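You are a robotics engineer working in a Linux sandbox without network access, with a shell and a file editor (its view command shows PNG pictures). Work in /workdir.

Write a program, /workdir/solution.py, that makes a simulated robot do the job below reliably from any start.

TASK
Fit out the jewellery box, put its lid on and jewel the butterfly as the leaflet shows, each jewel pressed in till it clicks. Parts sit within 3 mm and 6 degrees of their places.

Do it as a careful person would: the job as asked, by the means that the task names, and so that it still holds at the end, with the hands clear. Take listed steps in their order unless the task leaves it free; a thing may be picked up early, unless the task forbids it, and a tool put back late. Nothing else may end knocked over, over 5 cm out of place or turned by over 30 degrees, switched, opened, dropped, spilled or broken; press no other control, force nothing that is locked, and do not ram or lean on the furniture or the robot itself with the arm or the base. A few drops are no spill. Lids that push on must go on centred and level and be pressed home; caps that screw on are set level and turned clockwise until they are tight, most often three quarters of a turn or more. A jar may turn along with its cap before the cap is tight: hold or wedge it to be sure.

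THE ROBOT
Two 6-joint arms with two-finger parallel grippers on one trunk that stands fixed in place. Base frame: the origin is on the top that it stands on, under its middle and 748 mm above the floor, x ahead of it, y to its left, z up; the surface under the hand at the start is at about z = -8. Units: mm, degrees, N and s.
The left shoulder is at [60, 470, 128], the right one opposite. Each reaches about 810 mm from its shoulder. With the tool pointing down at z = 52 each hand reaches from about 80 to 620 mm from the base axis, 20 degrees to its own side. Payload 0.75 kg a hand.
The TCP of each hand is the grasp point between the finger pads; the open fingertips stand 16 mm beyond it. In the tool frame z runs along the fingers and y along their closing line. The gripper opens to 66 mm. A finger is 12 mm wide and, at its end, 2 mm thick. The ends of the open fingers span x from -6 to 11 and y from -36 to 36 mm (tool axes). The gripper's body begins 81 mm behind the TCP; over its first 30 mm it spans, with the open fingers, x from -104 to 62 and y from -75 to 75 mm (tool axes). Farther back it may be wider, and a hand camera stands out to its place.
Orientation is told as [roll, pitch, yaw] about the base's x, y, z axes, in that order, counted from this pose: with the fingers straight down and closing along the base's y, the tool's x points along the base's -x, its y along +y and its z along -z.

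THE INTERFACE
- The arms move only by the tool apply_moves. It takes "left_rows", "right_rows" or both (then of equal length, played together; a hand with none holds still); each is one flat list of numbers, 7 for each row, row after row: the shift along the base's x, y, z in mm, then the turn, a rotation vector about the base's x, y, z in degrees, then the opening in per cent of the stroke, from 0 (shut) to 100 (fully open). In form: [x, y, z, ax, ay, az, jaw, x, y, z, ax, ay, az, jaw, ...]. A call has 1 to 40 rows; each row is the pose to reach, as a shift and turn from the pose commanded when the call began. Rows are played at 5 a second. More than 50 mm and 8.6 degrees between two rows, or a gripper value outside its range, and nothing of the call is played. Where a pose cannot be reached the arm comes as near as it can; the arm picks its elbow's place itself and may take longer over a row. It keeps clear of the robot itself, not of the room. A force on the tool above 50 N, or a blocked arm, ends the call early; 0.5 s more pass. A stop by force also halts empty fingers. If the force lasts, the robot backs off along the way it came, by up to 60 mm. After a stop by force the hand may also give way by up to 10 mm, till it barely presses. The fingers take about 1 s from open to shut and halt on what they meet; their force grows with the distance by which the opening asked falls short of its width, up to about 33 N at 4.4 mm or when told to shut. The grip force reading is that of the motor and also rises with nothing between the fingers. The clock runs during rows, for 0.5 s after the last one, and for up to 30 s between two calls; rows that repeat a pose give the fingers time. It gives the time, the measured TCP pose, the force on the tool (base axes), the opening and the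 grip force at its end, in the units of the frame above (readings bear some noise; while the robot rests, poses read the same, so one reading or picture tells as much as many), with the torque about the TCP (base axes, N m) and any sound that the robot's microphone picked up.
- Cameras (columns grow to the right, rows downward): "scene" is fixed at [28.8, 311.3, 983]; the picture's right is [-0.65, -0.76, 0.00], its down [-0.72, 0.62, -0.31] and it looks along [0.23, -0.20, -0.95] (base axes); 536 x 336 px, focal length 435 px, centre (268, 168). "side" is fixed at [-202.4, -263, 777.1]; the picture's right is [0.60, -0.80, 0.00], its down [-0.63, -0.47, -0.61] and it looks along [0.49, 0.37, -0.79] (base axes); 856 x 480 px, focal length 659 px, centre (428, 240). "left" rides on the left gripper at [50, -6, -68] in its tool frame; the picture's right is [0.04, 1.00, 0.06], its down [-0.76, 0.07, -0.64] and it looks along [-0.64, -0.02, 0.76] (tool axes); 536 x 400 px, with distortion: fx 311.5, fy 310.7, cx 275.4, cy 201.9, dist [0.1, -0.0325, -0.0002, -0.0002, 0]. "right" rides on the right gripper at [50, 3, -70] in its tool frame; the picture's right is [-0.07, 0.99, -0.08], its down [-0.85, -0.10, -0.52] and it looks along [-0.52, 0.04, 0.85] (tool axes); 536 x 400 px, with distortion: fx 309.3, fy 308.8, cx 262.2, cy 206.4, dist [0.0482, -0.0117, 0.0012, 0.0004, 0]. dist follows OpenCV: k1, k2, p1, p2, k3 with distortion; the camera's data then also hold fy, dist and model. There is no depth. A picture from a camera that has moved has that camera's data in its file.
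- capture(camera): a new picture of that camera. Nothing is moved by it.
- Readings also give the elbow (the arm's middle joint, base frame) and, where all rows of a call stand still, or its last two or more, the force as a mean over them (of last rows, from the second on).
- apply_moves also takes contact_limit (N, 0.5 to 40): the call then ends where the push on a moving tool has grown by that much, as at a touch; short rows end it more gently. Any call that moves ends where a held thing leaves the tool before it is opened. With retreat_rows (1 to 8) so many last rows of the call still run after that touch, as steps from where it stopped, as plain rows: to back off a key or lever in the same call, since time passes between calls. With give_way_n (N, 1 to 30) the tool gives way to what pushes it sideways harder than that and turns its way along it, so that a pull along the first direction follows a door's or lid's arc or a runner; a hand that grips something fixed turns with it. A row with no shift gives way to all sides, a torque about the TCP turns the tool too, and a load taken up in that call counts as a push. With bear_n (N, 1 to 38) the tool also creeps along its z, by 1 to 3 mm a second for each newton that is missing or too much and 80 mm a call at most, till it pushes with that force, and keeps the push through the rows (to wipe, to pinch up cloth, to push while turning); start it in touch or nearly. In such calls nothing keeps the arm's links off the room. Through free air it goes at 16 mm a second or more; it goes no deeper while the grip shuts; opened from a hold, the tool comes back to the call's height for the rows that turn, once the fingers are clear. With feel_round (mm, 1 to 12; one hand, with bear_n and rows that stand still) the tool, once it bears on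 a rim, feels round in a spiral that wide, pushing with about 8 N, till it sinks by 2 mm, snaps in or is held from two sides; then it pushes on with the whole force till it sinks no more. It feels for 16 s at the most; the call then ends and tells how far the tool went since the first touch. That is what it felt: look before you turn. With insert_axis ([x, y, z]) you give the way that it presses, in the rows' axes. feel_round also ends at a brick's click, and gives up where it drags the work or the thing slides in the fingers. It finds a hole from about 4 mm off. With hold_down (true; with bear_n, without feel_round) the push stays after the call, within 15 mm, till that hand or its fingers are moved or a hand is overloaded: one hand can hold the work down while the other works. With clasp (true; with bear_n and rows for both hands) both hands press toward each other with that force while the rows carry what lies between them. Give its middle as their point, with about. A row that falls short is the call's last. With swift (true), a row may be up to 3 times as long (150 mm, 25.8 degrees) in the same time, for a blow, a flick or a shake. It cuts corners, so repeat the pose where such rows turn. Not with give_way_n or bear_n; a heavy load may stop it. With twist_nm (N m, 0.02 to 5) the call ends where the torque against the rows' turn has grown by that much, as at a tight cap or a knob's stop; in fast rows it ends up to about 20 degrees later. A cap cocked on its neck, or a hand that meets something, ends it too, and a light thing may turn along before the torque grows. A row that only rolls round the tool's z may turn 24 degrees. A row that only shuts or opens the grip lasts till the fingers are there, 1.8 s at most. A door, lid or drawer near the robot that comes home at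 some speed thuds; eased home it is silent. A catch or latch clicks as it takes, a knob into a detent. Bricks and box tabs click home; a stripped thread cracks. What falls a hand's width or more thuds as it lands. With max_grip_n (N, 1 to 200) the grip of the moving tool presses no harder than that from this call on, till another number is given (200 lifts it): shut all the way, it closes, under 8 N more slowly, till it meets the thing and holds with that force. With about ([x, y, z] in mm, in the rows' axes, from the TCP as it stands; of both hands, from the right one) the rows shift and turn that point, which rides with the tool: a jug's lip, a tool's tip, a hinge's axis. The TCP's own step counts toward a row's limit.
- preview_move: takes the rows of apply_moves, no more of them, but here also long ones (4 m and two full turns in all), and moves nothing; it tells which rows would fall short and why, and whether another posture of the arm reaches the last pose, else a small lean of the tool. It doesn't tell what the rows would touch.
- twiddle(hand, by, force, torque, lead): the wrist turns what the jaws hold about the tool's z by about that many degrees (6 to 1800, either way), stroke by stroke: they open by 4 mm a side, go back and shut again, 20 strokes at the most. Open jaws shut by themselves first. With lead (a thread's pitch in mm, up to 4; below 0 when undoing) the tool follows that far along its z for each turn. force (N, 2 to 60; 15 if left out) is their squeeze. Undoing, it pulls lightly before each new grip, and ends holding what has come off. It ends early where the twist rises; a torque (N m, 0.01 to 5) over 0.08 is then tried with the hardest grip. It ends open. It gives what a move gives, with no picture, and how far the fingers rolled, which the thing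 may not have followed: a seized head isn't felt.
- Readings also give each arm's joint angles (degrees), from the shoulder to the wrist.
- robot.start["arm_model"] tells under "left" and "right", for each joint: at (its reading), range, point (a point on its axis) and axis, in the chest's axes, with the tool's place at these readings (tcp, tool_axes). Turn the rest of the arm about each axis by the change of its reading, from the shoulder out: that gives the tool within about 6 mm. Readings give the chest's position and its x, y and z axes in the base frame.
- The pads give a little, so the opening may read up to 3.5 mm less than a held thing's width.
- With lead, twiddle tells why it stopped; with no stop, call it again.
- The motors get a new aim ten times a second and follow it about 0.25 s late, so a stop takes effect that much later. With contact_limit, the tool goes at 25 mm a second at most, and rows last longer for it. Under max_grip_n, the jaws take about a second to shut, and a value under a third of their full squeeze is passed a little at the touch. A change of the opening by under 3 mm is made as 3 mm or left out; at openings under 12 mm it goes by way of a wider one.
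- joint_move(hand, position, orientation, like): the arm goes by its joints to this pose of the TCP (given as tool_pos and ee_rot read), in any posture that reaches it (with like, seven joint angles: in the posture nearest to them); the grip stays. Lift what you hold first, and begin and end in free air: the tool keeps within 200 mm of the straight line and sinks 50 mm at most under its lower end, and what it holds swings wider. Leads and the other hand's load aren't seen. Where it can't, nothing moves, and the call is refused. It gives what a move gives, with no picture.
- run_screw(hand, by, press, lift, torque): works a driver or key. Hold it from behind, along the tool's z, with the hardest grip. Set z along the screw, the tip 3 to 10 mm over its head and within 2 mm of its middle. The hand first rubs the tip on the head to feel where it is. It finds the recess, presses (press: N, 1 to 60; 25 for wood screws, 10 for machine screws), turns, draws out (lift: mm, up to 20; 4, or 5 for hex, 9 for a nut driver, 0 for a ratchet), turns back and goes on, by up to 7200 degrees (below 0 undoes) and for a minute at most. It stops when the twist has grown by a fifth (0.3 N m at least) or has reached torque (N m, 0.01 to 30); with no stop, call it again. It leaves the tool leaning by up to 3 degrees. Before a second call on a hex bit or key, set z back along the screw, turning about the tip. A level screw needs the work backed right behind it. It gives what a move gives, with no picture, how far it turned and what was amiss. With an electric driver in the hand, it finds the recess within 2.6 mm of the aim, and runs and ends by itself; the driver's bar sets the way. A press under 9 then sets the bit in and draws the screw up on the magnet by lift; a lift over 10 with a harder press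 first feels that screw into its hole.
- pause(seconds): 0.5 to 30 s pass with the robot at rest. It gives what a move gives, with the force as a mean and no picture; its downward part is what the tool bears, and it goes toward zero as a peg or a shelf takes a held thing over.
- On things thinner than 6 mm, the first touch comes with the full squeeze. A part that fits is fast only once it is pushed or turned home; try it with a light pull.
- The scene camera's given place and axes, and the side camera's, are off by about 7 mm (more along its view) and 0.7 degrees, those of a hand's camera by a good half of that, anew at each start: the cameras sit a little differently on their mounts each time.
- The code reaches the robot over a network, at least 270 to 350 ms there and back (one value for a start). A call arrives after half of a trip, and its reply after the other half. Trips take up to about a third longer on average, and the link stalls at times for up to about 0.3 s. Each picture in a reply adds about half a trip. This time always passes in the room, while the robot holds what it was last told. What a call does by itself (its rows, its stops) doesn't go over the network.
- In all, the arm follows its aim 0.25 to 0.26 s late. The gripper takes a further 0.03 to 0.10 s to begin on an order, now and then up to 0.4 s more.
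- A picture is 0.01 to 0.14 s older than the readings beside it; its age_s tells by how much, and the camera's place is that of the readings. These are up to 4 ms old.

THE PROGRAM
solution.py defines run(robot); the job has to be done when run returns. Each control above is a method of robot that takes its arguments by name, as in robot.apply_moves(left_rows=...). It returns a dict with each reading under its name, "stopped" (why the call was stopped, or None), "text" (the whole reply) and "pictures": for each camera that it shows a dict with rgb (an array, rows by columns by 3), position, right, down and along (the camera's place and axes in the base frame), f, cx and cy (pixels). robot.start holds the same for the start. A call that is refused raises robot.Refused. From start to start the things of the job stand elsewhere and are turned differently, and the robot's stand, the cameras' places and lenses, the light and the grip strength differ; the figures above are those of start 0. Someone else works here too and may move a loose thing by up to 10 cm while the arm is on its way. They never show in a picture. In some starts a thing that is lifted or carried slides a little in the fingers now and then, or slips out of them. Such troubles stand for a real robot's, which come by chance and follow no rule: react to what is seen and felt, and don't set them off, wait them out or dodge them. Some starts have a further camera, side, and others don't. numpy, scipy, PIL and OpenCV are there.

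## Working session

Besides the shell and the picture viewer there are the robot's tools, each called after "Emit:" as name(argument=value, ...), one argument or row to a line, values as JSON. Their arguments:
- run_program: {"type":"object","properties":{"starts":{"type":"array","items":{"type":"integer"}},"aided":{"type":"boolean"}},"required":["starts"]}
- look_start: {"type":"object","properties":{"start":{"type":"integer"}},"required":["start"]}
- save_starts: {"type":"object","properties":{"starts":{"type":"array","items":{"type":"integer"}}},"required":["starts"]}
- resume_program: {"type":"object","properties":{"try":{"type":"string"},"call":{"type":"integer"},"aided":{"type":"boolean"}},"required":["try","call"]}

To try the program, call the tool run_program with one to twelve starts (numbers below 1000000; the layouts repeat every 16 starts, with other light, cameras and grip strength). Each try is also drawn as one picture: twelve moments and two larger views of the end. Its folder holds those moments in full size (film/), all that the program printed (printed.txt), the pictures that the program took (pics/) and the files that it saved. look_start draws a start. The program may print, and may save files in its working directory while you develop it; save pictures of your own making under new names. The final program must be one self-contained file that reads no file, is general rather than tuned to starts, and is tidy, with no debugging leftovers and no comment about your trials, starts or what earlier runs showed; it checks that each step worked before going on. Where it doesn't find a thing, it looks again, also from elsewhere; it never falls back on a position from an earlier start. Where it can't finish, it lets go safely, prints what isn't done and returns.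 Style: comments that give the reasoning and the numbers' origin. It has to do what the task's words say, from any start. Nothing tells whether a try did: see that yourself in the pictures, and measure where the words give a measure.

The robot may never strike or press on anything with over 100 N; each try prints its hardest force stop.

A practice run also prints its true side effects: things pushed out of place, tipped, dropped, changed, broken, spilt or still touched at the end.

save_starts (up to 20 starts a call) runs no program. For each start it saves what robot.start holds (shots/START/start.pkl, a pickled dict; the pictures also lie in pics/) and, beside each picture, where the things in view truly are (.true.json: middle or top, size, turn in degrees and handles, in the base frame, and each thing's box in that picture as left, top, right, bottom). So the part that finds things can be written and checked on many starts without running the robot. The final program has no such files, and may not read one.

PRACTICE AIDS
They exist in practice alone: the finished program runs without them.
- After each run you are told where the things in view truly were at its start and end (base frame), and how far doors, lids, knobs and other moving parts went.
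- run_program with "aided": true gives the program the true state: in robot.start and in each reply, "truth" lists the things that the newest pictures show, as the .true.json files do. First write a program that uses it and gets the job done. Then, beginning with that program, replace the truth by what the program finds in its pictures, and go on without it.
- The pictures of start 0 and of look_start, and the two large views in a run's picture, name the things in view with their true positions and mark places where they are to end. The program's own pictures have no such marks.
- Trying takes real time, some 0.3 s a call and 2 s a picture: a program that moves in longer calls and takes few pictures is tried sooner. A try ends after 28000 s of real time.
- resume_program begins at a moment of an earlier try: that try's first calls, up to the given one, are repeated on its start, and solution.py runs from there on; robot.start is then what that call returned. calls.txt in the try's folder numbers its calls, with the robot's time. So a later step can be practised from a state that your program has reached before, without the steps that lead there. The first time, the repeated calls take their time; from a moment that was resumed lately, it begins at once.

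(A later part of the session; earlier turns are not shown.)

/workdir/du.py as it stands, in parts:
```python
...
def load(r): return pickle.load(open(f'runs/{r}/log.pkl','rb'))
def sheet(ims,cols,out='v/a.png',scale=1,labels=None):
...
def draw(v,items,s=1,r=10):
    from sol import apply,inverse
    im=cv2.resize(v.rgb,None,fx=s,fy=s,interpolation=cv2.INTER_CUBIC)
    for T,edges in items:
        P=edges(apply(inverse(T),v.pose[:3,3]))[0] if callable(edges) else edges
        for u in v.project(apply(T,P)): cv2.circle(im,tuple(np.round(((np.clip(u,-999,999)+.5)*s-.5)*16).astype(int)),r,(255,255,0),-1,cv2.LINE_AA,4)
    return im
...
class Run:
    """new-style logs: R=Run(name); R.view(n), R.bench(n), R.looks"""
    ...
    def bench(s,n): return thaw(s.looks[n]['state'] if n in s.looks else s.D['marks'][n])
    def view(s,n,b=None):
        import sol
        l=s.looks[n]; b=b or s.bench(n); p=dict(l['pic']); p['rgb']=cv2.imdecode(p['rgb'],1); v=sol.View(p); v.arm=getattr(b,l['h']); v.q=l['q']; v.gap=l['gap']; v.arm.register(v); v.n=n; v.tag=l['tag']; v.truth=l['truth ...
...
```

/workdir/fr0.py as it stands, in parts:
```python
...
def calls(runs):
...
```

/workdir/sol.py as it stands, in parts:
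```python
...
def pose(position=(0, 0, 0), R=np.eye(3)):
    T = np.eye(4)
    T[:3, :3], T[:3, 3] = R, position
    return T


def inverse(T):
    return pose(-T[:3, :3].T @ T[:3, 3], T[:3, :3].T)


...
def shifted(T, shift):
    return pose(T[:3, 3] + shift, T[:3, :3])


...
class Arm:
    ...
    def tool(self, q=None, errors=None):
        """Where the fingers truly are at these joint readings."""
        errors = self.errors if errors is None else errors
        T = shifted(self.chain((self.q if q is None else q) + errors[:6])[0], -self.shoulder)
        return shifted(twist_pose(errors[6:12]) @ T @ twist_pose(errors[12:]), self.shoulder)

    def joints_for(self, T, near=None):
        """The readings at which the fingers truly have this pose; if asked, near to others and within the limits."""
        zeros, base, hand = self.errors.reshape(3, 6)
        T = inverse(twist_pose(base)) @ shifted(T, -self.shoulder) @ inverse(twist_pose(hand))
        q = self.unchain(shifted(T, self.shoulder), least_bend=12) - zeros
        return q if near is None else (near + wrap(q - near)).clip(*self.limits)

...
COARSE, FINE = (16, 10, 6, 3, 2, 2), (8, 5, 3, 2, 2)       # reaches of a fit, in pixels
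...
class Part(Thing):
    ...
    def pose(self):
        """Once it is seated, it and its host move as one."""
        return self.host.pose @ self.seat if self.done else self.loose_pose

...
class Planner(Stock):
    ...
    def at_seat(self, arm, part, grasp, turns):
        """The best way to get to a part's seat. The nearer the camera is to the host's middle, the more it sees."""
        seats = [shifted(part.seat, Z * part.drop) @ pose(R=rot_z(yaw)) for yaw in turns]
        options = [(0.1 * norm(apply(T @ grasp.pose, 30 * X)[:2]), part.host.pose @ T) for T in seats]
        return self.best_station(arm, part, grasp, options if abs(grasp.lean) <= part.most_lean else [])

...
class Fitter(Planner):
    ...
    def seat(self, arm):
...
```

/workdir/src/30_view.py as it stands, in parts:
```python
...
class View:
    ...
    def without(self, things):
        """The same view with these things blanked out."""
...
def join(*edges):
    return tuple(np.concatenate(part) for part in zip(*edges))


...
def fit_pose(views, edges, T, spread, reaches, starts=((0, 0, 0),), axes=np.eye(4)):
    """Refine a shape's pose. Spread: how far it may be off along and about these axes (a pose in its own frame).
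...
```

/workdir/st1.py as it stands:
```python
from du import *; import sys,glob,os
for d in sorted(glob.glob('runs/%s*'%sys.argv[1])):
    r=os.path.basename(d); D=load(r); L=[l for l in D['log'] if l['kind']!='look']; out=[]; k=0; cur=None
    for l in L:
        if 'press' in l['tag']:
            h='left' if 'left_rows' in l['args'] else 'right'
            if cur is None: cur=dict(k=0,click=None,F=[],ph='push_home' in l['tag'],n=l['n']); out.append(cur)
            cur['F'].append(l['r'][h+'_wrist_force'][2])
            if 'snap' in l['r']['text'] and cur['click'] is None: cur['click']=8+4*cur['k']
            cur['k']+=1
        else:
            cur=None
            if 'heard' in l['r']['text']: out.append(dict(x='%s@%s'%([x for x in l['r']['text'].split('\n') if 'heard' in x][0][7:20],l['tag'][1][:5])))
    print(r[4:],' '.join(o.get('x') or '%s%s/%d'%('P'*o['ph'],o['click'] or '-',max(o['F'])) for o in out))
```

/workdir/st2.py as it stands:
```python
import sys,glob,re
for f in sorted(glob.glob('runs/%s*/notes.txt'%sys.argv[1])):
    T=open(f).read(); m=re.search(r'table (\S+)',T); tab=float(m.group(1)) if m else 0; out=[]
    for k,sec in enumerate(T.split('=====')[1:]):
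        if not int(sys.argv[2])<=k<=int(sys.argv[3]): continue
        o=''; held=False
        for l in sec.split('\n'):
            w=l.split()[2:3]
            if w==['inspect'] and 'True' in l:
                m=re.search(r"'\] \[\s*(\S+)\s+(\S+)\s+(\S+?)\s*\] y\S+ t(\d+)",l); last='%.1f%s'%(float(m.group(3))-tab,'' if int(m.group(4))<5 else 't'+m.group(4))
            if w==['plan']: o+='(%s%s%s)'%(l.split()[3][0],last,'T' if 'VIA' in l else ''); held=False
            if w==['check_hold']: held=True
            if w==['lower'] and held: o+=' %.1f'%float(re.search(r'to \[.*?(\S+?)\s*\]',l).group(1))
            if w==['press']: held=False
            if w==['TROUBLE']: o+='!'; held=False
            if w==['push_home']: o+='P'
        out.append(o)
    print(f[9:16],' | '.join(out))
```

```bash
cd /workdir; grep -n -A14 "===== 6" runs/021_start41/notes.txt | cut -c1-200; for s in 33 53 55 56 59 62; do echo == $s; grep -B4 -A2 TROUBLE runs/021_start$s/notes.txt | cut -c1-190; done
```

```text
122:442 1047s ===== 6 small pink jewel
123-447 1065s inspect left True ['small pin', 'small tea', 'small blu'] [ 186.2 -110.5    2.5] y-1 t127 TRUE small pin [ 188 -112    3] y-43 t130 
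124-447 1065s plan right lean 85 at [-4.   0.  -0.3] cost 14.03 open 28.00 VIA TABLE 1.7s
125-452 1088s track jewel 3 FAILED 0.71/15 [ 0.1  0.2  0.1  0.  -0.   0. ]
126-452 1088s TROUBLE the jewel is no longer where it was
127-458 1108s inspect left True ['small pin', 'small tea', 'small blu'] [ 186.3 -110.8    2.4] y20 t128 TRUE small pin [ 188 -112    3] y-43 t130 
128-458 1108s plan right lean 85 at [-4.   0.  -0.3] cost 14.22 open 28.00 VIA TABLE 1.9s
129-463 1129s track jewel 3 FAILED 0.65/15 [ 0.5  0.8  0.   0.   0.  -0.2]
130-463 1129s TROUBLE the jewel is no longer where it was
131-469 1148s inspect left True ['small pin', 'small tea', 'small blu'] [ 186.2 -110.5    2.2] y-1 t128 TRUE small pin [ 188 -112    3] y-43 t130 
132-469 1148s plan right lean 90 at [-4.  0. -0.] cost 13.30 open 28.00 VIA TABLE 2.0s
133-474 1170s track jewel 3 FAILED 0.76/19 [ 0.5  0.8 -0.1 -0.   0.   0.1]
134-474 1170s TROUBLE the jewel is no longer where it was
135-480 1189s inspect left True ['small pin', 'small tea', 'small blu'] [ 186.2 -110.6    2.4] y-1 t127 TRUE small pin [ 188 -112    3] y-43 t130 
136-480 1189s plan right lean 90 at [-4.  0. -0.] cost 12.72 open 28.00 VIA TABLE 2.0s
== 33
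348 869s track lid 1 True 0.84/142 [-0.2  0.2 -0.2  0.   0.   0. ]
350 874s lower from [-0.5  0.4 -0.1] to [-0.5  0.4 -0.1] push 5.40
352 876s check_hold gap 12.90 0.82/119 [ 0.1  0.  -0.9  0.  -0.2 -0.2] slid [ 0.6  0.  -1. ] [ 0.  -0.3 -0.2] TRUE butterfly [324 388  16] y-46 t0
353 879s STOPPED stopped in row 6 (left hand): the held thing left the tool; the commanded pose is now the measured one ['glide', 'pick', 'carry', 'fit', 'run', '<module>', '_run_code']
353 879s TROUBLE the left arm fell short: stopped in row 6 (left hand): the held thing left the tool; the commanded pose is now the measured one
363 896s track lid 4 True 1.00/602 [ 0.   0.2  0.1 -0.  -0.   0. ]
363 896s locate lid [331.  389.9  13.5] y-46 t0 TRUE butterfly [323 389  16] y-46 t0
--
1018 2371s track lid 1 True 0.68/32 [ 0.6 -0.2 -0.1 -0.   0.  -0.2]
1029 2396s lower from [ 0.2 -0.3  7.9] to [-1.4  2.   4.9] push 18.60
1032 2401s check_hold gap 22.40 0.87/45 [ 0.5 -0.3 -3.5 -0.  -0.4 -0. ] slid [ 1.4 -0.2 -5. ] [-0.2  0.  -0. ] TRUE large pur [366 206 118] y56 t1
1032 2401s track lid 3 FAILED 0.45/34 [-0.6  1.  -0.5  0.   0.  -1. ]
1032 2401s TROUBLE the lid is no longer where it was
1038 2410s track lid 4 True 1.00/214 [ 0.1 -0.3  0.4 -0.   0.   0. ]
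1038 2410s locate lid [318.7 174.6  57.8] y176 t0 TRUE butterfly [312 174  60] y176 t0
== 53
817 1895s lower from [-0.6 -0.8  9.6] to [-1.  -0.6 -2. ] push 14.30
819 1898s press push 12.40 off [-1.  -0.7 -2. ] clicks 1
826 1910s track lid 3 True 0.73/117 [-0.5  0.8  2.8 -0.   0.   0.1]
826 1910s inspect right True ['large pur'] [259.7 -42.4  55.2] y-0 t0 TRUE large pur [258 -39  56] y-105 t0 off [ 2.7 -2.8 -6.   0.  -0.  -1.6]
826 1910s TROUBLE no hand can get at the jewel
831 1922s track lid 3 FAILED 0.41/64 [ 2.   1.8  1.4 -0.  -0.  -2.9]
837 1930s track lid 4 True 0.96/413 [ 0.1 -0.3  0.6  0.   0.  -0. ]
== 55
960 2145s locate lid [298.7 222.4  54. ] y91 t0 TRUE butterfly [296 223  57] y91 t0
964 2153s inspect left True ['large pur'] [328.7 175.9  62.7] y80 t22 TRUE large pur [327 179  65] y-72 t0 off [ 1.9  5.2  4.3  2.1 22.1  3.3]
964 2153s plan left lean 5 at [-0.1  0.  -1.7] cost 13.73 open 34.00 direct 1.1s
968 2165s track jewel 3 FAILED 0.53/30 [-0.2 -1.6  0.   0.  -0.  -0. ]
968 2165s TROUBLE the jewel is no longer where it was
974 2174s track lid 3 True 1.00/187 [ 0.   0.2 -0.1 -0.  -0.   0.1]
974 2174s inspect left True ['large pur'] [329.4 177.7  63.3] y-0 t0 TRUE large pur [327 179  65] y-72 t0 off [-3.9  4.7  5.  -0.   0.  -0.8]
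== 56
868 1968s track lid 1 True 0.62/30 [-0.  -0.5 -0.  -0.   0.  -0.3]
879 1992s lower from [-0.6  0.4  7.8] to [-0.9  0.5  7. ] push 20.00
882 1997s check_hold gap 22.40 0.80/36 [ 0.1 -0.1 -0.3 -0.1 -0.1 -0. ] slid [ 1.5  0.1 -1.2] [-0.1  0.9 -0. ] TRUE large pur [337  89 107] y-82 t0
882 1997s track lid 3 FAILED 0.46/27 [-0.4 -0.2  0.1 -0.   0.  -1.2]
882 1997s TROUBLE the lid is no longer where it was
888 2007s track lid 4 True 1.00/253 [ 0.4 -0.6 -0.1 -0.  -0.   0.1]
888 2007s locate lid [290.6 136.6  51.5] y95 t0 TRUE butterfly [295 137  54] y95 t0
== 59
1111 2619s lower from [-0.1 -0.1  0. ] to [-0.1 -0.1  0. ] push 4.00
1113 2620s check_hold gap 22.10 0.81/43 [ 0.2 -0.1 -0.1  0.  -0.7 -0. ] slid [ 0.2 -0.1 -0.1] [ 0.  -0.8 -0. ] TRUE large pur [245  32  14] y-60 t0
1116 2627s check_hold gap 22.10 0.83/44 [ 0.1  0.  -0.4  0.1 -0.1  0. ] slid [ 0.3 -0.1 -0.4] [ 0.1 -0.9 -0. ] TRUE large pur [285 173 120] y-32 t1
1116 2627s track lid 3 FAILED 0.59/47 [ 6.8  1.2 -1.4  0.  -0.   0.3]
1116 2627s TROUBLE the lid is no longer where it was
1122 2636s track lid 4 True 1.00/242 [ 0.1  0.  -0.3  0.   0.   0. ]
1122 2636s locate lid [347.5 196.4  57.1] y-15 t0 TRUE butterfly [351 194  61] y-16 t0
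== 62
990 2292s lower from [ 0.4 -0.7  0.4] to [ 0.4 -0.7  0.4] push 4.30
992 2294s check_hold gap 22.10 0.77/40 [ 0.4  0.1 -0.1  0.   1.5  0. ] slid [0.1 0.1 0.4] [0.  1.3 0. ] TRUE large pur [249  24  13] y-10 t1
995 2302s check_hold gap 22.10 0.75/39 [ 0.3 -0.  -0.7 -0.   0.5 -0. ] slid [ 0.4  0.1 -0.3] [ 0.   1.8 -0. ] TRUE large pur [251 186  67] y-54 t9
995 2302s track lid 3 FAILED 0.33/10 [-0.4 -0.8  0.  -0.  -0.  -0.5]
995 2302s TROUBLE the lid is no longer where it was
1001 2312s track lid 4 True 1.00/197 [-0.4 -0.4  0.4 -0.  -0.  -0.1]
1001 2312s locate lid [274.1 239.5  58.1] y-84 t0 TRUE butterfly [275 237  59] y-85 t0
```

```bash
cd /workdir && export OMP_NUM_THREADS=1; python3 st2.py 021 0 14 | cut -c1-330; python3 st1.py 021 | sed 's/snap@lower -/s/g' | cut -c1-200
```

```text
start33 (l26.3) 1.7 | (l25.9) 0.1 | (l25.7) -0.7 | (r27.6T) 1.2(l16.2) -2.2 -5.7P | (l17.0)!(l16.8) -1.3 | (l10.6) 1.1 | (r9.0t180T) -3.6(r9.0t94T) -1.8(l9.6t42) 3.0 | (l15.5) 4.6 -0.1 | (r10.6T) -0.2(l10.4) 0.2 | (r15.7T) 0.5(l10.6) 0.5 | (r10.6T) -1.2(l10.5) -1.3 | (l15.3) 2.1 | (l10.3) 0.7 | (l15.4) -0.0 | (r10.3t34T) 0.5(l10
start34 (l26.7) 2.1 | (l25.5) -0.5 | (l25.7) -0.6 | (r26.8T) 2.2(l16.5) 0.9 -4.1P | (l16.4) -0.9 | (r15.5T) 1.0(l10.8) 2.8 | (l15.8) 3.1 | (l15.5) 2.2 | (r15.3T) -0.8(l10.6) 1.2 | (l10.6) 2.5 | (r9.5t96T) 0.7(l9.7t41T) 1.2(l10.7) 3.2 | (r15.4T) -1.9(l10.6) 3.1 | (l10.6) 7.2 7.4 8.0 2.1 | (l10.6) 2.7 | (l15.6) 1.3
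start38 (l25.8) 1.8 | (l25.4) 0.1 | (l25.2) -0.3 | (r23.6t16T) 2.0(l16.2) -3.2 -5.1P | (l16.3) -0.6 | (r15.6T) 2.3(l11.1) 3.0 | (l11.0) 2.1 | (l10.7) 1.6 | (l15.5) 0.8 | (l15.6) 2.9 | (r9.2t45T) 0.5(l10.7) 3.1 | (l15.6) -1.2 | (l15.6) 1.1 | (l15.6) -0.3 | (l10.5t180T) -0.7(r12.2t93T) -0.3(l11.0) 2.7
start41 (l26.1) 1.2 | (l26.1) -0.6 | (l26.1) -0.8 | (r28.0T) 2.9(l16.6) 0.9 -5.5P | (l16.5) -0.9 | (l15.7) 0.2 | (r10.2t127T)!(r10.1t128T)!(r9.9t128T)!(r10.1t127T)!(r9.9t128T)!(r10.1t128T)!
start53 (r26.2) 2.1 | (r26.0) 2.3 | (r26.0) 1.5 | (r25.9) 0.9 -4.2P | (l16.5) -0.4 | (r15.5) 5.6 1.1 | (r10.7) 0.3 | (r15.1) -0.0 | (r15.2) -1.4 | (r15.3) 0.8 | (r15.5) 0.5 | (r15.2) 0.4 | (r10.2) 0.4 | (r15.2) -1.3 | (r15.3T) -1.1(r10.2) -2.0!
start55 (l26.6) 1.4 | (l26.4) -0.2 | (l25.8) 0.6 | (r26.8T) 1.1(l16.3) -0.9 -4.2P | (l16.3) -0.5 | (l10.7) 1.7 | (l15.5) 1.6 | (r15.1T) -2.2(l10.3) -0.1 | (r15.1T) -1.5(l10.2) -0.0 | (l10.5) 1.1 | (r15.6T) -0.6(l10.4) 1.2 | (r15.2T) -2.0(l10.3) -2.4 | (l15.3) 2.0 | (l10.3) 0.3 | (l15.4) -1.1(l63.8) -3.7(l69.4t22)!(l70.0) -0.7
start56 (l26.9) 2.2 | (l25.7) 0.7 | (l26.2) -0.1 | (r28.2T) 2.1(l16.3) -0.6 -4.4P | (l16.7) -0.3 | (l15.8) 1.3 | (l10.8) 7.9 2.6 | (l15.5) 0.6 | (r15.7T) -1.1(l10.7) 0.9 | (r16.0T) 1.9(l10.8) 2.5 | (r15.8) -0.4 | (l15.7) 2.7 | (l15.7) 3.2 | (r15.7T) 0.4(l10.7) 0.9 | (l15.7) 7.0! 0.5
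start58 (l27.3) 1.9 | (l26.3) 0.7 | (l26.1) 0.4 | (r26.9T) 2.8(l17.5) -0.7 -6.4P | (l16.5) -0.4 | (l10.8) 1.9 | (r9.5t95T) 0.8(l9.8t41T) 1.1(l10.8) 1.7 | (r15.4T) -2.8(l10.5) 0.1 | (l15.5) 1.3(l67.7t34) 1.2 | (l15.7) 0.5 | (r15.7T) 0.9(l10.6) 4.4 1.2 | (l10.4) 0.9 | (l10.5) -2.4 | (l15.7) 2.5 | (r15.7T) 0.8(l10.6) -0.0
start59 (l27.4) 1.2 | (l25.9) -1.3 | (l25.9) -2.1 | (r27.4T) 1.5(l17.1) -0.0 -4.1P | (l16.2) -0.8 | (l15.7) 0.4 | (l9.8t132T) -1.1(l8.9t86T) -1.3(l9.7t41T) 1.0(l10.7) 2.2 | (l15.6) 0.0 | (l15.3) -0.1 | (l15.7) 1.8 | (r15.6T) 1.0(l10.8) 2.9P | (l15.6) 2.5 | (l15.5) -0.9 | (r15.6T) 0.9(l10.8) 0.5 | (l15.6)! 1.2
start60 (r26.3) 1.9 | (r25.9) 1.5 | (r26.0) 1.6 | (r26.5) -4.3 -4.6P | (l16.6) -0.6 | (r15.3) 0.6 | (r15.5) 0.4 | (r14.9) 0.2 | (r10.1) -2.7 | (r10.3) 1.4 | (r10.2) 0.5 | (r15.0) 1.7 | (r15.2) 2.9(r60.9) -3.3 | (r15.2) -0.8 | (r10.1) -1.2
start61 (l26.4) 3.0 | (l25.5) -0.4 | (l25.5) -0.5 | (r22.2t17T) 2.1(l16.8) -1.5 -4.5P | (l16.7) -0.8 | (l15.7) -1.2 | (r15.6T) 1.8(l10.8) 0.3 | (l15.6) 1.6 | (r15.4T) 0.4(l10.7) 1.9 | (l15.9) 2.0 | (r10.6) 1.6 | (l15.7) 2.5 | (r15.5T) -0.5(l10.6) 2.6 | (l15.6) -0.3 | (r15.5) -0.9
start62 (l26.3) 1.7 | (l26.3) 0.7 | (l26.7) 0.5 | (r28.4T) 2.8(l16.8) -1.2 -6.1P | (l16.5) -0.6 | (l15.8) 0.6 | (l10.7) 1.3 | (l15.7) 0.6 | (l15.6) 0.9 | (l15.8) 5.6 0.8 | (l9.0t180T) -0.3(l9.1t90T) -1.3(l9.3t92T) -0.3(l9.6t42T) 1.2(l9.7t43T) 1.2(l10.7) 2.7 | (l15.6) 6.1 6.9 8.0 2.3 | (l15.6) 1.7 | (l15.7)! -0.5 | (r10.8t37T) 2.
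start33 -/14 -/13 -/14 P-/8 -/28 s/11 s/10 s/9 s/10 s/10 s/10 s/11 s/11 s/11 s/13
start34 -/16 -/17 -/13 P-/8 -/26 8/16 24/34 24/39 s/10 s/11 20/30 24/36 s/11 s/9 16/22
start38 -/11 -/16 -/13 P-/9 -/28 28/35 20/31 24/32 20/36 16/25 24/34 20/34 24/32 s/10 24/33
start41 -/13 -/13 -/14 P-/7 -/30 s/10
start53 -/13 -/15 -/15 P-/10 -/29 s/14 s/10 s/12 s/13 s/14 s/14 s/13 s/13 s/6 s/12
start55 -/13 -/11 -/16 P-/6 -/22 s/8 s/9 s/9 s/6 s/8 s/9 s/8 s/9 s/7 s/9 pop@pick -/40 s/10
start56 -/12 -/14 -/14 P-/9 -/33 s/12 s/10 16/23 s/11 s/10 s/14 24/32 16/22 s/10 8/14
start58 -/14 -/12 -/13 P-/8 -/22 s/11 s/7 s/8 -/41 s/8 s/8 s/7 s/9 s/7 s/12 s/7
start59 -/14 -/13 -/15 P-/10 -/31 16/20 s/10 s/11 16/25 s/11 -/42 P20/30 16/25 16/23 s/14 16/23
start60 -/13 -/14 -/14 P-/16 -/31 s/12 s/11 s/12 s/6 s/11 s/12 s/9 s/12 pop@pick s/9 s/9 s/12
start61 -/15 -/11 -/13 P-/12 -/29 s/10 s/14 s/11 s/9 s/10 s/7 s/11 s/7 s/11 s/13
start62 -/16 -/18 -/17 P-/10 -/29 s/10 s/9 s/10 s/8 s/12 s/10 s/11 s/11 s/8 s/3
```

```bash
cd /workdir && export OMP_NUM_THREADS=1; cat > t37.py <<'E'
from du import *; from sol import *; import sys
ims=[];lab=[]
for a in sys.argv[1:]:
    r,n=a.split(':'); R=Run(r if '_' in r else '021_start'+r); n=int(n); b=R.bench(n); v=R.view(n,b)
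    ims.append(draw(v,[(t.pose,t.edges) for t in (b.lid if b.lid.done else b.box,v.arm.load) if t],r=8)); lab.append(a)
sheet(ims,3,labels=lab)
E
python3 t37.py 33:1018 33:1032 56:882 59:1116 62:995 53:826; grep -B12 -A3 "pop" runs/021_start60/notes.txt | cut -c1-190; grep -B9 -A9 "pop" runs/021_start55/notes.txt | cut -c1-190
```

```text
492 1237s inspect right True ['small tea'] [ 395.  -105.9    2.2] y-0 t0 TRUE small tea [ 390 -110    2] y115 t0 
492 1237s plan right lean 5 at [-0.1  0.  -1.7] cost 1.25 open 28.00 direct 1.0s
496 1249s track jewel 3 True 0.93/41 [-1.9 -0.1 -0.6  0.  -0.  -0. ]
498 1252s track jewel 1 True 0.89/40 [-0.2  0.1 -0.  -0.  -0.  -0. ]
500 1258s lower from [-0.1  0.3 -0.8] to [-0.1  0.3 -0.8] push 3.90
502 1260s check_hold gap 16.60 0.48/16 [ 0.3 -0.  -0.  -0.   0.3 -0. ] slid [ 0.1  0.  -0.8] [0.  0.2 0. ] TRUE small tea [ 390 -110    2] y115 t0
505 1270s check_hold gap 16.60 0.61/20 [ 0.1 -0.1  1.3 -0.   0.5 -0. ] slid [ 0.1  0.  -0.8] [0.  0.2 0. ] TRUE small tea [294  21 110] y-88 t1
505 1270s track lid 3 True 1.00/74 [-0.2 -0.2  0.7 -0.  -0.  -0. ]
507 1274s check_hold gap 16.60 0.70/23 [ 0.2 -0.1  1.   0.   0.7  0. ] slid [ 0.4 -0.1  0.3] [0.  0.9 0. ] TRUE small tea [293  21  75] y-88 t1
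507 1274s track lid 1 True 1.00/58 [-0.1  0.2  0.1  0.  -0.  -0. ]
518 1298s heard: snap
520 1302s lower from [-0.7  0.2  9.6] to [-0.7 -0.1 -2.7] push 18.50
522 1305s heard: pop
522 1305s press push 6.00 off [-0.7 -0.1 -1.9] clicks 1
529 1323s track lid 3 True 1.00/294 [ 0.1  0.2 -0.5  0.   0.   0.1]
529 1323s inspect left True ['small tea'] [297.7  25.1  56.9] y-0 t0 TRUE small tea [294  21  57] y-88 t0 off [ 0.4  0.6  0.  -0.   0.  -7.1]
--
657 1621s track lid 3 True 0.98/59 [-0.4 -0.3  0.2 -0.  -0.   0.2]
659 1625s check_hold gap 22.30 0.84/52 [ 1.5  0.  -4.2 -0.1  0.   0. ] slid [ 2.3 -0.  -4.9] [-0.1  0.3 -0. ] TRUE large tea [321 -37  72] y71 t1
659 1625s track lid 1 True 1.00/40 [ 0.1  0.  -0.2  0.   0.   0. ]
664 1634s heard: snap
666 1638s lower from [0.3 0.6 8.5] to [ 0.8 -0.5  2.9] push 17.30
668 1641s press push 12.70 off [ 0.5 -0.7  2.8] clicks 1
675 1652s track lid 3 True 1.00/201 [ 0.2 -0.   0.1  0.  -0.  -0.3]
675 1652s inspect right True ['large tea'] [323.5 -34.6  53. ] y-0 t0 TRUE large tea [322 -38  57] y71 t0 off [-2.  -0.  -4.4 -0.   0.  -6.9]
675 1652s plan right lean 0 at [ 0.   0.  -1.7] cost 34.41 open 34.00 direct 2.7s
679 1663s track jewel 3 True 0.85/55 [ 3.1 -1.4  0.7 -0.  -0.   0. ]
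681 1666s track jewel 1 True 0.62/41 [-0.  -0.   0.2 -0.  -0.  -0. ]
683 1671s lower from [-0.7 -0.4  0.8] to [-0.7 -0.4  0.8] push 4.80
684 1673s heard: pop
685 1673s check_hold gap 22.50 0.51/26 [ 0.3  0.1  0.  -0.  -0.1 -0. ] slid [0.7 0.  0.8] [0. 0. 0.] TRUE large tea [323 -38  57] y71 t0
688 1679s check_hold gap 22.50 0.60/31 [ 0.1 -0.   2.5  0.   1.   0. ] slid [0.7 0.  0.8] [0. 0. 0.] TRUE large tea [322 -36 117] y78 t0
688 1679s track lid 3 True 1.00/62 [ 0.  -0.6 -0.1 -0.  -0.   0.2]
900 2037s lower from [0.3 0.  7.8] to [-0.7 -0.  -1.1] push 19.30
902 2040s press push 9.30 off [-0.4 -0.2 -1. ] clicks 1
909 2051s track lid 3 True 0.96/187 [ 2.2 -0.6  2.9 -0.  -0.  -0.2]
909 2051s inspect left True ['large pur'] [332.4 173.2  57.1] y-0 t0 TRUE large pur [331 174  59] y-103 t0 off [-1.6 -0.4 -4.7  0.   0.  -0.6]
909 2051s plan left lean 0 at [ 0.   0.  -1.7] cost 37.94 open 34.00 direct 1.8s
913 2060s track jewel 3 True 0.89/59 [ 0.6 -0.7  0.4  0.   0.  -0. ]
915 2063s track jewel 1 True 0.85/57 [-0.1 -0.1  0.2 -0.   0.  -0. ]
919 2074s lower from [-0.1 -0.4 -0.2] to [-0.1 -0.4 -0.2] push 4.30
921 2075s check_hold gap 22.20 0.53/27 [-0.3 -0.2 -0.2 -0.  -0.3  0. ] slid [ 0.1  0.  -0.2] [ 0.  -0.1  0. ] TRUE large pur [331 174  59] y-103 t0
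922 2079s heard: pop
924 2081s check_hold gap 22.20 0.94/47 [ 0.9  0.1 -2.1  0.  -0.5  0. ] slid [ 0.9  0.1 -2.3] [ 0.  -0.6  0. ] TRUE large pur [331 178 107] y-72 t0
924 2081s track lid 3 True 0.76/53 [-0.9 -0.4  5.4 -0.  -0.   0. ]
926 2084s check_hold gap 22.20 0.84/41 [-0.1 -0.   0.5  0.   0.3  0. ] slid [ 0.9  0.  -1.7] [ 0.1 -0.4 -0. ] TRUE large pur [328 179  80] y-73 t1
926 2084s track lid 1 FAILED 0.16/9 [-0.8  1.5  0.  -0.  -0.  -0.1]
938 2111s lower from [-0.7  0.2  8.1] to [-1.1 -0.3 -3.7] push 22.70
947 2124s press push 40.70 off [ 2.9  2.2 -9.1] clicks 0
954 2136s track lid 3 FAILED 0.19/38 [ 4.7  1.4 -0.2  0.   0.  -2.6]
960 2145s track lid 4 True 0.94/378 [-0.   0.   0.2  0.  -0.  -0. ]
960 2145s locate lid [298.7 222.4  54. ] y91 t0 TRUE butterfly [296 223  57] y91 t0
```

View /workdir/v/a.png

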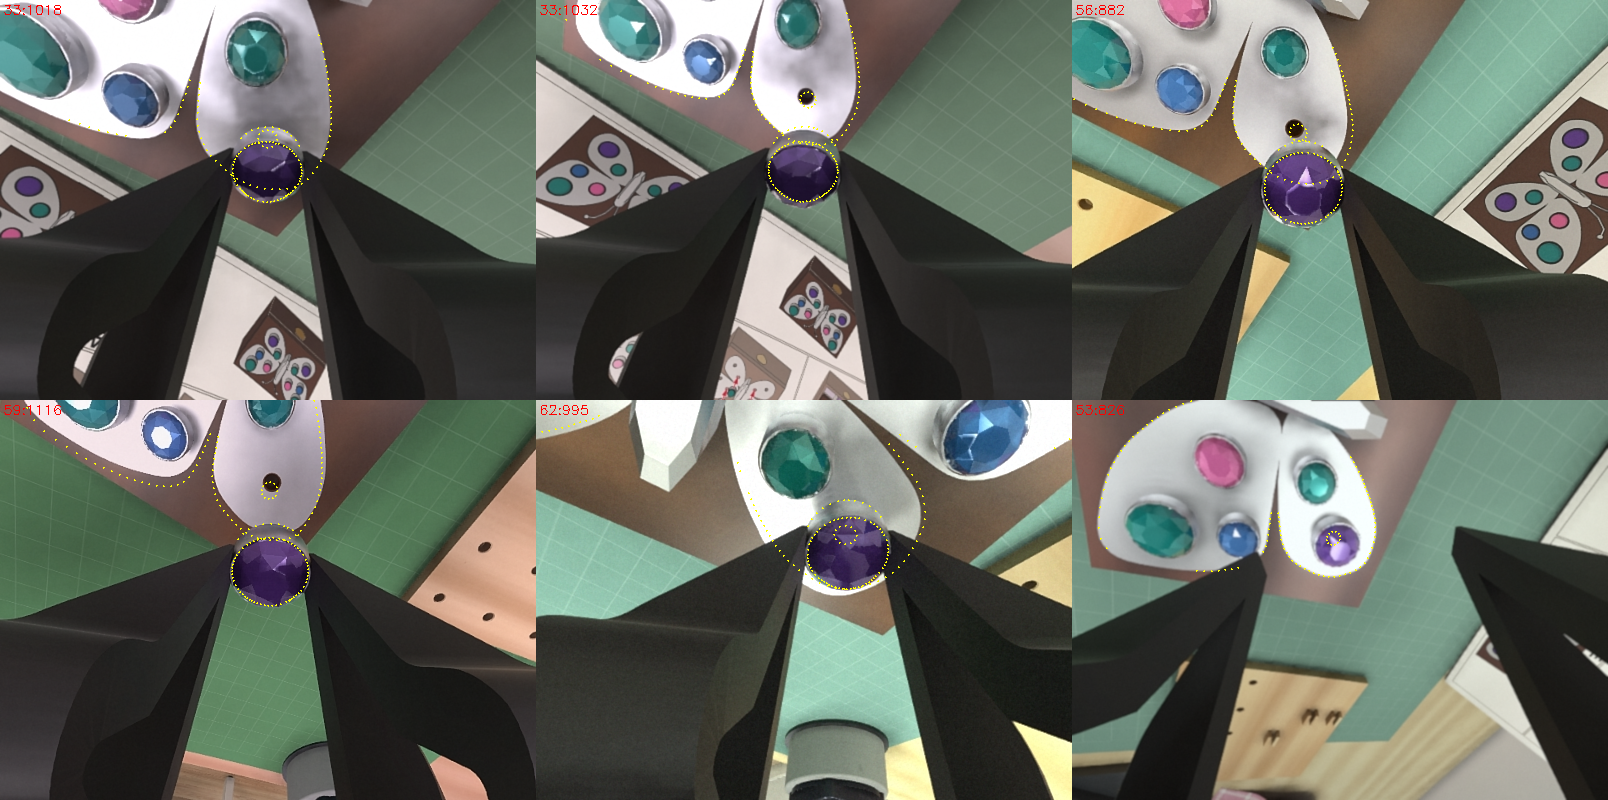

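```bash
cd /workdir && export OMP_NUM_THREADS=1; cat > t38.py <<'E'
from du import *; from sol import *; import sys
np.set_printoptions(precision=1)
for a in sys.argv[1:]:
    r,n=a.split(':'); R=Run(r if '_' in r else '021_start'+r); n=int(n); b=R.bench(n); v=R.view(n,b); w=v.without([v.arm.load] if v.arm.load else [])
    ax=pose(R=b.lid.pose[:3,:3].T); seat=v.arm.load.seat[:3,3] if v.arm.load else np.zeros(3); ax[:3,3]=seat
    o=[]
    for sp in ((3,3,.9,.01,.01,1.5),(3,3,3,.01,.01,1.5),(3,3,3,2,2,1.5)):
        f=fit_pose([w],b.lid.edges,b.lid.pose,sp,COARSE,axes=ax); o.append('%.2f %s'%(f.share,f.values))
    print(a,' | '.join(o))
E
python3 t38.py 33:1016 33:1018 33:1032 56:866 56:868 56:882 59:1116 62:995 55:924 55:926
python3 - <<'E'
from du import *; from sol import *
R=Run('021_start62')
for n in range(991,998):
    l=R.calls[n]
    if l['kind']=='look': continue
    rows=np.reshape(l['args'].get('left_rows',[]),(-1,7)); print(n,l['tag'][:4],len(rows),rows[-1:],l['r']['left_tool_pos'],l['r']['left_joint angles'],l['r']['left_wrist_force'])
print(np.reshape(R.calls[994]['args']['left_rows'],(-1,7))); print(R.calls[994]['r']['text'][:300])
E
```

```text
33:1016 0.96 [ 1.1  1.4 -1.7  0.  -0.   0.4] | 0.98 [ 1.1  1.4 -2.   0.  -0.   0.4] | 0.98 [ 1.   1.3 -1.9  0.4 -1.2  0.4]
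33:1018 0.68 [ 1.3  1.  -0.6 -0.  -0.  -0.2] | 0.70 [ 1.7  0.9 -1.6 -0.  -0.  -0. ] | 0.89 [ 1.9  1.  -3.3 -2.7 -0.9 -1. ]
33:1032 0.25 [-1.  -2.2  0.6 -0.  -0.   0.1] | 0.26 [-1.4 -2.3  2.1 -0.  -0.   0.4] | 0.29 [ 0.1 -3.3 -6.9 -2.5 -0.4  1.4]
56:866 0.89 [ 0.  -0.2 -1.1 -0.   0.   0.5] | 0.92 [-0.  -0.3 -1.6 -0.   0.   0.6] | 0.91 [-0.1 -0.1 -2.  -2.3 -1.3  0.7]
56:868 0.67 [ 2.  -1.1 -0.1 -0.   0.  -0.5] | 0.62 [ 2.  -1.3 -0.7 -0.   0.  -0.5] | 0.77 [ 2.1 -1.5 -2.8 -2.2  1.9 -1. ]
56:882 0.30 [-1.5  0.3  0.1 -0.   0.   2.3] | 0.31 [-1.2 -0.1 -3.3  0.   0.   2.1] | 0.31 [-1.1 -0.1 -3.4  0.   0.2  2. ]
59:1116 0.68 [ 3.7  0.1 -1.1  0.   0.  -0.2] | 0.72 [ 3.7  0.1 -1.8  0.   0.  -0. ] | 0.77 [ 3.6 -0.2 -1.3  2.1 -0.7 -0.8]
62:995 0.50 [2.5 1.5 0.4 0.  0.  3.3] | 0.59 [2.6 1.9 1.7 0.  0.  3.6] | 0.56 [2.5 1.6 1.7 1.6 0.7 3.1]
55:924 0.77 [-2.9  2.1  5.3 -0.   0.   0. ] | 1.00 [-3.1  2.5  7.6 -0.   0.  -0.3] | 0.94 [-3.   2.3  7.1  0.6  0.7 -0.3]
55:926 0.39 [ 1.6  3.3  1.  -0.   0.   0.6] | 0.38 [ 1.7  2.8  2.3 -0.   0.   0.1] | 0.38 [ 1.6  3.6  1.1 -0.4  0.4  1. ]
991 ['jaws', 'pick', 'carry', 'fit'] 2 [[0. 0. 0. 0. 0. 0. 0.]] [247.5, 19.8, 28.1] [67.4, 32.6, 0.0, 81.1, -0.2, 65.9, -43.7] [0.0, -1.1, 5.6]
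993 ['glide', 'pick', 'carry', 'fit'] 10 [[ 1.6  -3.88 51.52 -1.91 -0.79 -0.02  0.  ]] [247.5, 19.3, 60.3] [67.4, 30.3, 0.0, 78.5, 0.0, 70.8, -43.9] [-0.1, -0.4, -7.1]
994 ['swing', 'travel', 'aim', 'seat'] 15 [[  1.64 168.24  -0.46  -2.94   6.57 -43.16   0.  ]] [250.4, 184.6, 82.8] [51.6, 5.4, 0.0, 112.6, 8.9, 65.3, -106.8] [-1.0, 1.4, 10.5]
996 ['swing', 'travel', 'look_at', 'locate'] 9 [[ 15.56  36.22 228.61   8.63 -21.58 -11.94   0.  ]] [269.0, 219.6, 300.6] [58.7, -6.3, 0.0, 84.5, -14.4, 100.7, -110.2] [2.0, -1.8, -6.6]
[[ -0.41   0.93  31.97  -0.03  -0.01  -0.02   0.  ]
 [ -0.98   2.25  65.68  -0.04  -0.01  -0.04   0.  ]
 [  0.89  25.33  57.62   0.46   0.85  -4.84   0.  ]
 [  3.46  42.6   52.65   0.42   1.54  -9.4    0.  ]
 [  5.32  59.62  47.72   0.27   2.21 -13.9    0.  ]
 [  6.5   76.36  42.83   0.     2.84 -18.34   0.  ]
 [  7.03  92.79  37.98  -0.37   3.42 -22.74   0.  ]
 [  6.93 108.86  33.16  -0.85   3.95 -27.1    0.  ]
 [  6.24 124.56  28.37  -1.43   4.42 -31.41   0.  ]
 [  5.   139.85  23.61  -2.09   4.81 -35.68   0.  ]
 [  3.23 154.69  18.89  -2.84   5.12 -39.91   0.  ]
 [  2.12 167.6   14.28  -3.66   5.34 -44.12   0.  ]
 [  1.64 168.23   1.24  -2.95   6.57 -43.25   0.  ]
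 [  1.64 168.24  -0.46  -2.94   6.57 -43.16   0.  ]
 [  1.64 168.24  -0.46  -2.94   6.57 -43.16   0.  ]]
time_s: 2301.5
left_tool_pos: [250.4, 184.6, 82.8]
left_ee_rot: [-1.2, -8.6, -154.3]
left_wrist_force: [-1.0, 1.4, 10.5]
left_ft_torque: [0.34, 0.09, -0.07]
left_finger_gap: 22.1
left_grasp_force: 31.0
left_joint angles: [51.6, 5.4, 0.0, 112.6, 8.9, 65.3, -106.8]
left_elbow: [113.9, 401.0, 421.0]
ri
```

```bash
cd /workdir && export OMP_NUM_THREADS=1; awk '$1>=975 && $1<=1012' runs/021_start62/notes.txt | cut -c1-190; python3 - <<'E'
from du import *; from sol import *
R=Run('021_start62'); b=R.bench(995); a=b.left; p=a.load
st=b.at_seat(a,p,a.grasp,p.symmetry); print(st)
T=shifted(st.pose,Z*54.5)@inverse(a.hold); print(T, a.joints_for(T), a.q, a.aim, a.learnt, a.errors, a.tool(),sep='\n')
E
```

```text
977 2258s track lid 3 True 0.65/81 [ 0.8  0.2  2.   0.  -0.   1.3]
977 2258s inspect left True ['large tea'] [306.3 305.8  62.5] y0 t0 TRUE large tea [307 302  61] y-88 t0 off [ 1.6  0.2 -3.4  0.   0.  -6.5]
977 2258s MARK 
977 2258s ===== 13 large purple jewel
981 2267s inspect left True ['large pur'] [247.3  26.7  12.9] y-0 t0 TRUE large pur [248  24  12] y-11 t0 
981 2267s plan left lean 0 at [ 0.   0.  -1.7] cost 10.55 open 34.00 direct 1.5s
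985 2281s track jewel 3 True 0.86/57 [ 0.3 -0.1  0.5  0.  -0.  -0. ]
987 2284s track jewel 1 True 0.81/62 [ 0.  -0.2  0.1  0.  -0.   0. ]
990 2292s lower from [ 0.4 -0.7  0.4] to [ 0.4 -0.7  0.4] push 4.30
992 2294s check_hold gap 22.10 0.77/40 [ 0.4  0.1 -0.1  0.   1.5  0. ] slid [0.1 0.1 0.4] [0.  1.3 0. ] TRUE large pur [249  24  13] y-10 t1
995 2302s check_hold gap 22.10 0.75/39 [ 0.3 -0.  -0.7 -0.   0.5 -0. ] slid [ 0.4  0.1 -0.3] [ 0.   1.8 -0. ] TRUE large pur [251 186  67] y-54 t9
995 2302s track lid 3 FAILED 0.33/10 [-0.4 -0.8  0.  -0.  -0.  -0.5]
995 2302s TROUBLE the lid is no longer where it was
1001 2312s track lid 4 True 1.00/197 [-0.4 -0.4  0.4 -0.  -0.  -0.1]
1001 2312s locate lid [274.1 239.5  58.1] y-84 t0 TRUE butterfly [275 237  59] y-85 t0
1003 2315s check_hold gap 22.10 0.81/42 [-0.2 -0.1  0.5  0.1  0.4  0. ] slid [0.2 0.  0.2] [0.1 2.2 0. ] TRUE large pur [246 184 113] y-19 t2
1003 2315s track lid 3 True 0.94/64 [-0.2  0.2 -0.2  0.  -0.  -0.2]
1005 2318s check_hold gap 22.10 0.83/43 [-0.2  0.   0.4 -0.   0.2  0. ] slid [0.  0.1 0.6] [0.  2.4 0. ] TRUE large pur [245 183  77] y-20 t2
1005 2318s track lid 1 True 1.00/45 [ 0.  -0.1  0.  -0.  -0.   0.1]
Station(cost=np.float64(35.98762921584939), pose=array([[ -0.89,   0.34,   0.04, 247.77],
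       [ -0.37,  -0.92,   0.01, 187.06],
       [ -0.04,   0.01,   0.93,  63.08],
       [  0.  ,   0.  ,   0.  ,   1.  ]]), opening=34.0)
[[  0.89   0.34  -0.06 246.76]
 [  0.37  -0.92  -0.02 186.63]
 [  0.02   0.01  -0.93 131.24]
 [  0.     0.     0.     1.  ]]
[  54.94    1.15  110.37    3.92   69.38 -108.21]
[  51.59    5.41  112.58    8.94   65.37 -106.77]
[  51.53    5.79  112.4     9.21   64.89 -106.86]
[[ 0.08 -0.37  0.27  0.02  0.23  0.05]
 [-0.02 -0.03 -0.09 -0.05 -0.09  0.18]]
[-0.21  0.25 -0.11  0.04  0.22  5.79 -1.77  2.4   1.82 -0.07 -0.16 -0.01  1.14  0.16  1.25  0.12  0.1  -0.06]
[[  0.84   0.52  -0.15 250.32]
 [  0.52  -0.85  -0.04 188.14]
 [ -0.14  -0.04  -0.99  83.12]
 [  0.     0.     0.     1.  ]]
```

```bash
cd /workdir && cat runs/0[12]*/notes.txt | grep heard | cut -d' ' -f3- | sort | uniq -c; grep -n -B6 -A22 "===== 12" runs/021_start34/notes.txt | tail -24 | cut -c1-190;  grep -n -A24 "===== 11" runs/021_start62/notes.txt | cut -c1-190; grep -n -A17 "===== 8" runs/021_start58/notes.txt | cut -c1-190
```

```text
      3 heard: pop
    179 heard: snap
265-802 1801s MARK 
266:802 1801s ===== 12 large teal jewel
267-806 1810s inspect left True ['large tea'] [310.7  45.1   7.6] y-0 t0 TRUE large tea [306  49   8] y-93 t0 
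268-806 1810s plan left lean 0 at [ 0.   0.  -1.7] cost 0.00 open 34.00 direct 0.6s
269-810 1825s track jewel 3 True 0.88/58 [ 0.3  0.2  0.3 -0.   0.   0. ]
270-812 1828s track jewel 1 True 0.82/58 [-0.2  0.   0.1  0.  -0.   0. ]
271-814 1833s lower from [-0.7  0.4  0.3] to [-0.7  0.4  0.3] push 4.10
272-816 1835s check_hold gap 22.10 0.69/41 [-0.8  0.4 -0.2 -0.   0.   0. ] slid [-0.   0.4  0.1] [-0.   0.2  0. ] TRUE large tea [306  49   8] y-93 t0
273-819 1842s check_hold gap 22.10 0.63/34 [ 0.2 -0.2 -0.3 -0.   0.5 -0. ] slid [ 0.2  0.2 -0.2] [-0.1  0.7  0. ] TRUE large tea [283 173 117] y166 t0
274-819 1842s track lid 3 True 0.99/76 [-0.   0.2  0.1 -0.  -0.   0.1]
275-821 1846s check_hold gap 22.10 0.75/39 [ 0.8 -0.  -1.9 -0.   0.6  0. ] slid [ 0.9  0.2 -2.1] [-0.1  1.3  0. ] TRUE large tea [283 174  79] y166 t1
276-821 1846s track lid 1 True 1.00/56 [-0.2  0.1 -0.1  0.  -0.  -0. ]
277-826 1854s lower from [ 0.  -0.3  9.4] to [-0.8 -0.2  7.2] push 19.80
278-829 1859s check_hold gap 22.10 0.69/36 [-0.3 -0.1  0.8  0.   0.2 -0. ] slid [ 0.7  0.1 -1.3] [-0.1  1.5  0. ] TRUE large tea [285 174 116] y166 t1
279-829 1859s track lid 3 True 1.00/77 [ 0.2 -0.1 -0.2 -0.  -0.   0. ]
280-831 1863s check_hold gap 22.10 0.75/39 [ 0.4  0.1 -1.   0.   0.4  0. ] slid [ 1.1  0.2 -2.3] [-0.1  1.8  0. ] TRUE large tea [284 174  78] y166 t2
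281-831 1863s track lid 1 True 1.00/56 [-0.1  0.2  0.1  0.  -0.  -0.1]
282-836 1871s lower from [-0.1 -0.1  9.3] to [-0.5 -0.3  7.4] push 20.50
283-839 1876s check_hold gap 22.10 0.69/36 [-0.3 -0.1  0.7  0.  -0.1 -0. ] slid [ 0.8  0.1 -1.6] [-0.   1.8  0. ] TRUE large tea [284 174 115] y166 t2
284-839 1876s track lid 3 True 1.00/77 [ 0.  -0.5 -0.1 -0.  -0.   0.1]
285-841 1879s check_hold gap 22.10 0.75/39 [ 0.3  0.1 -0.8  0.   0.3  0. ] slid [ 1.2  0.2 -2.4] [-0.   2.1  0. ] TRUE large tea [285 173  77] y166 t2
286-841 1879s track lid 1 True 1.00/57 [ 0.2  0.3  0.2 -0.  -0.  -0. ]
287-846 1889s lower from [ 0.1 -0.4  8.5] to [-1.9 -0.1  8. ] push 16.70
288-849 1894s check_hold gap 22.10 0.75/39 [-0.3 -0.1  0.8  0.  -0.  -0. ] slid [ 0.8  0.1 -1.6] [-0.   2.1  0. ] TRUE large tea [285 174 116] y166 t2
265:874 2056s ===== 11 large teal jewel
266-878 2065s inspect left True ['large tea'] [243.  -14.6  12.8] y0 t0 TRUE large tea [244 -18  12] y-89 t0 
267-878 2065s plan left lean 0 at [ 0.   0.  -1.7] cost 10.95 open 34.00 direct 1.4s
268-882 2076s track jewel 3 True 0.83/54 [-0.  -0.2 -0.1 -0.   0.  -0. ]
269-884 2079s track jewel 1 True 0.80/63 [-0.2 -0.   0.1 -0.   0.   0. ]
270-887 2087s lower from [0.3 0.3 0.7] to [0.3 0.3 0.7] push 4.90
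271-889 2088s check_hold gap 22.10 0.78/42 [-0.5 -0.1 -0.1 -0.1  1.  -0. ] slid [-0.8 -0.1  0.6] [-0.1  1.1 -0. ] TRUE large tea [244 -18  12] y-89 t0
272-892 2097s check_hold gap 22.10 0.80/43 [ 0.2  0.1 -0.6  0.1  0.3 -0. ] slid [-0.6 -0.   0. ] [0.1 1.4 0. ] TRUE large tea [318 178 119] y157 t1
273-892 2097s track lid 3 True 1.00/42 [ 0.4  0.  -0.2 -0.  -0.  -0.2]
274-894 2101s check_hold gap 22.10 0.69/36 [ 0.8 -0.  -1.6  0.   0.2  0. ] slid [ 0.1 -0.  -1.6] [0.1 1.7 0. ] TRUE large tea [319 180  78] y156 t1
275-894 2101s track lid 1 True 1.00/28 [ 0.2 -0.2 -0.3  0.   0.   0.1]
276-899 2109s lower from [0.3 0.5 8.7] to [-0.6  0.4  6.1] push 19.00
277-902 2114s check_hold gap 22.10 0.79/41 [-0.1 -0.   0.3 -0.   0.   0. ] slid [-0.  -0.1 -1.3] [0.1 1.7 0. ] TRUE large tea [320 180 114] y157 t2
278-902 2114s track lid 3 True 0.90/38 [ 0.  -0.3  0.  -0.  -0.  -0.1]
279-904 2118s check_hold gap 22.10 0.78/39 [ 0.5 -0.1 -1.1  0.  -0.   0. ] slid [ 0.5 -0.2 -2.5] [0.1 1.7 0. ] TRUE large tea [319 179  76] y156 t1
280-904 2118s track lid 1 True 1.00/28 [ 0.1 -0.2 -0.2  0.   0.   0.1]
281-912 2135s lower from [ 0.7 -0.3  8.8] to [0.2 0.3 6.9] push 20.10
282-915 2140s check_hold gap 22.10 0.78/40 [-0.1  0.   0.1 -0.  -0.2 -0. ] slid [ 0.4 -0.2 -2.3] [0.1 1.5 0. ] TRUE large tea [319 179 114] y157 t2
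283-915 2140s track lid 3 True 0.90/38 [ 0.5 -0.3  0.1 -0.  -0.  -0.2]
284-917 2143s check_hold gap 22.10 0.78/39 [ 0.2 -0.  -0.4  0.   0.   0. ] slid [ 0.6 -0.2 -2.7] [0.1 1.5 0. ] TRUE large tea [320 179  75] y156 t1
285-917 2143s track lid 1 True 1.00/28 [-0.1  0.1  0.  -0.  -0.  -0.1]
286-922 2152s lower from [ 0.2 -0.2  9.8] to [-3.2  0.2  8. ] push 20.50
287-925 2158s check_hold gap 22.10 0.78/40 [-0.1  0.  -0.1 -0.  -0.2  0. ] slid [ 0.6 -0.2 -2.8] [0.1 1.3 0. ] TRUE large tea [320 179 114] y156 t1
288-925 2158s track lid 3 True 0.93/40 [-0.2 -0.3  0.  -0.  -0.   0.1]
289-927 2161s check_hold gap 22.10 0.76/38 [ 0.  -0.   0.2  0.   0.4  0. ] slid [ 0.6 -0.2 -2.6] [0.1 1.7 0. ] TRUE large tea [319 178  75] y156 t1
184:612 1446s ===== 8 small teal jewel
185-616 1455s inspect left True ['small tea'] [209.2 -42.2  13. ] y-0 t0 TRUE small tea [208 -40  14] y71 t0 
186-616 1455s plan left lean 0 at [ 0.   0.  -1.7] cost 14.84 open 28.00 direct 2.0s
187-620 1467s track jewel 3 True 0.82/40 [-0.2  0.8 -0.3 -0.   0.  -0. ]
188-622 1470s track jewel 1 True 0.73/45 [-0.3  0.1  0.1  0.   0.  -0. ]
189-624 1475s lower from [-0.  -0.2  0.2] to [-0.  -0.2  0.2] push 4.70
190-626 1477s check_hold gap 16.30 0.64/25 [ 0.  -0.1 -0.1 -0.  -0.4 -0. ] slid [ 0.  -0.1  0.1] [-0.  -0.5  0. ] TRUE small tea [207 -40  14] y71 t0
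191-630 1495s check_hold gap 16.30 0.62/25 [-0.2 -0.1  1.9 -0.   0.6 -0. ] slid [-0.1 -0.2  2. ] [-0.   0.1 -0. ] TRUE small tea [193 208 119] y-15 t0
192-630 1495s track lid 3 True 1.00/82 [ 0.4 -0.2 -0.1 -0.   0.   0.1]
193-632 1498s check_hold gap 16.30 0.67/26 [-0.2 -0.   0.6 -0.   0.7 -0. ] slid [-0.3 -0.2  2.6] [-0.1  0.8  0. ] TRUE small tea [193 208  84] y-15 t0
194-632 1498s track lid 1 True 1.00/57 [ 0.1  0.1  0.1  0.  -0.  -0. ]
195-638 1508s lower from [0.7 0.  9.9] to [0.4 0.1 1.3] push 20.30
196-647 1520s press push 41.00 off [-3.6 -0.1 -5.2] clicks 0
197-654 1533s track lid 3 True 1.00/254 [ 0.4  0.2  0.1 -0.   0.  -0.1]
198-654 1533s inspect left True ['small tea'] [198.1 211.4  65.2] y119 t34 TRUE small tea [193 213  67] y-13 t32 off [ 3.3  0.2  2.6  7.5 32.9  6.2]
199-654 1533s plan left lean 5 at [-0.1  0.  -1.7] cost 13.49 open 28.00 direct 0.7s
200-658 1547s track jewel 3 True 1.00/41 [ 0.1 -0.2  0.9 -0.  -0.  -0. ]
201-660 1550s track jewel 1 True 0.98/40 [0.3 0.1 0.  0.  0.  0. ]
```

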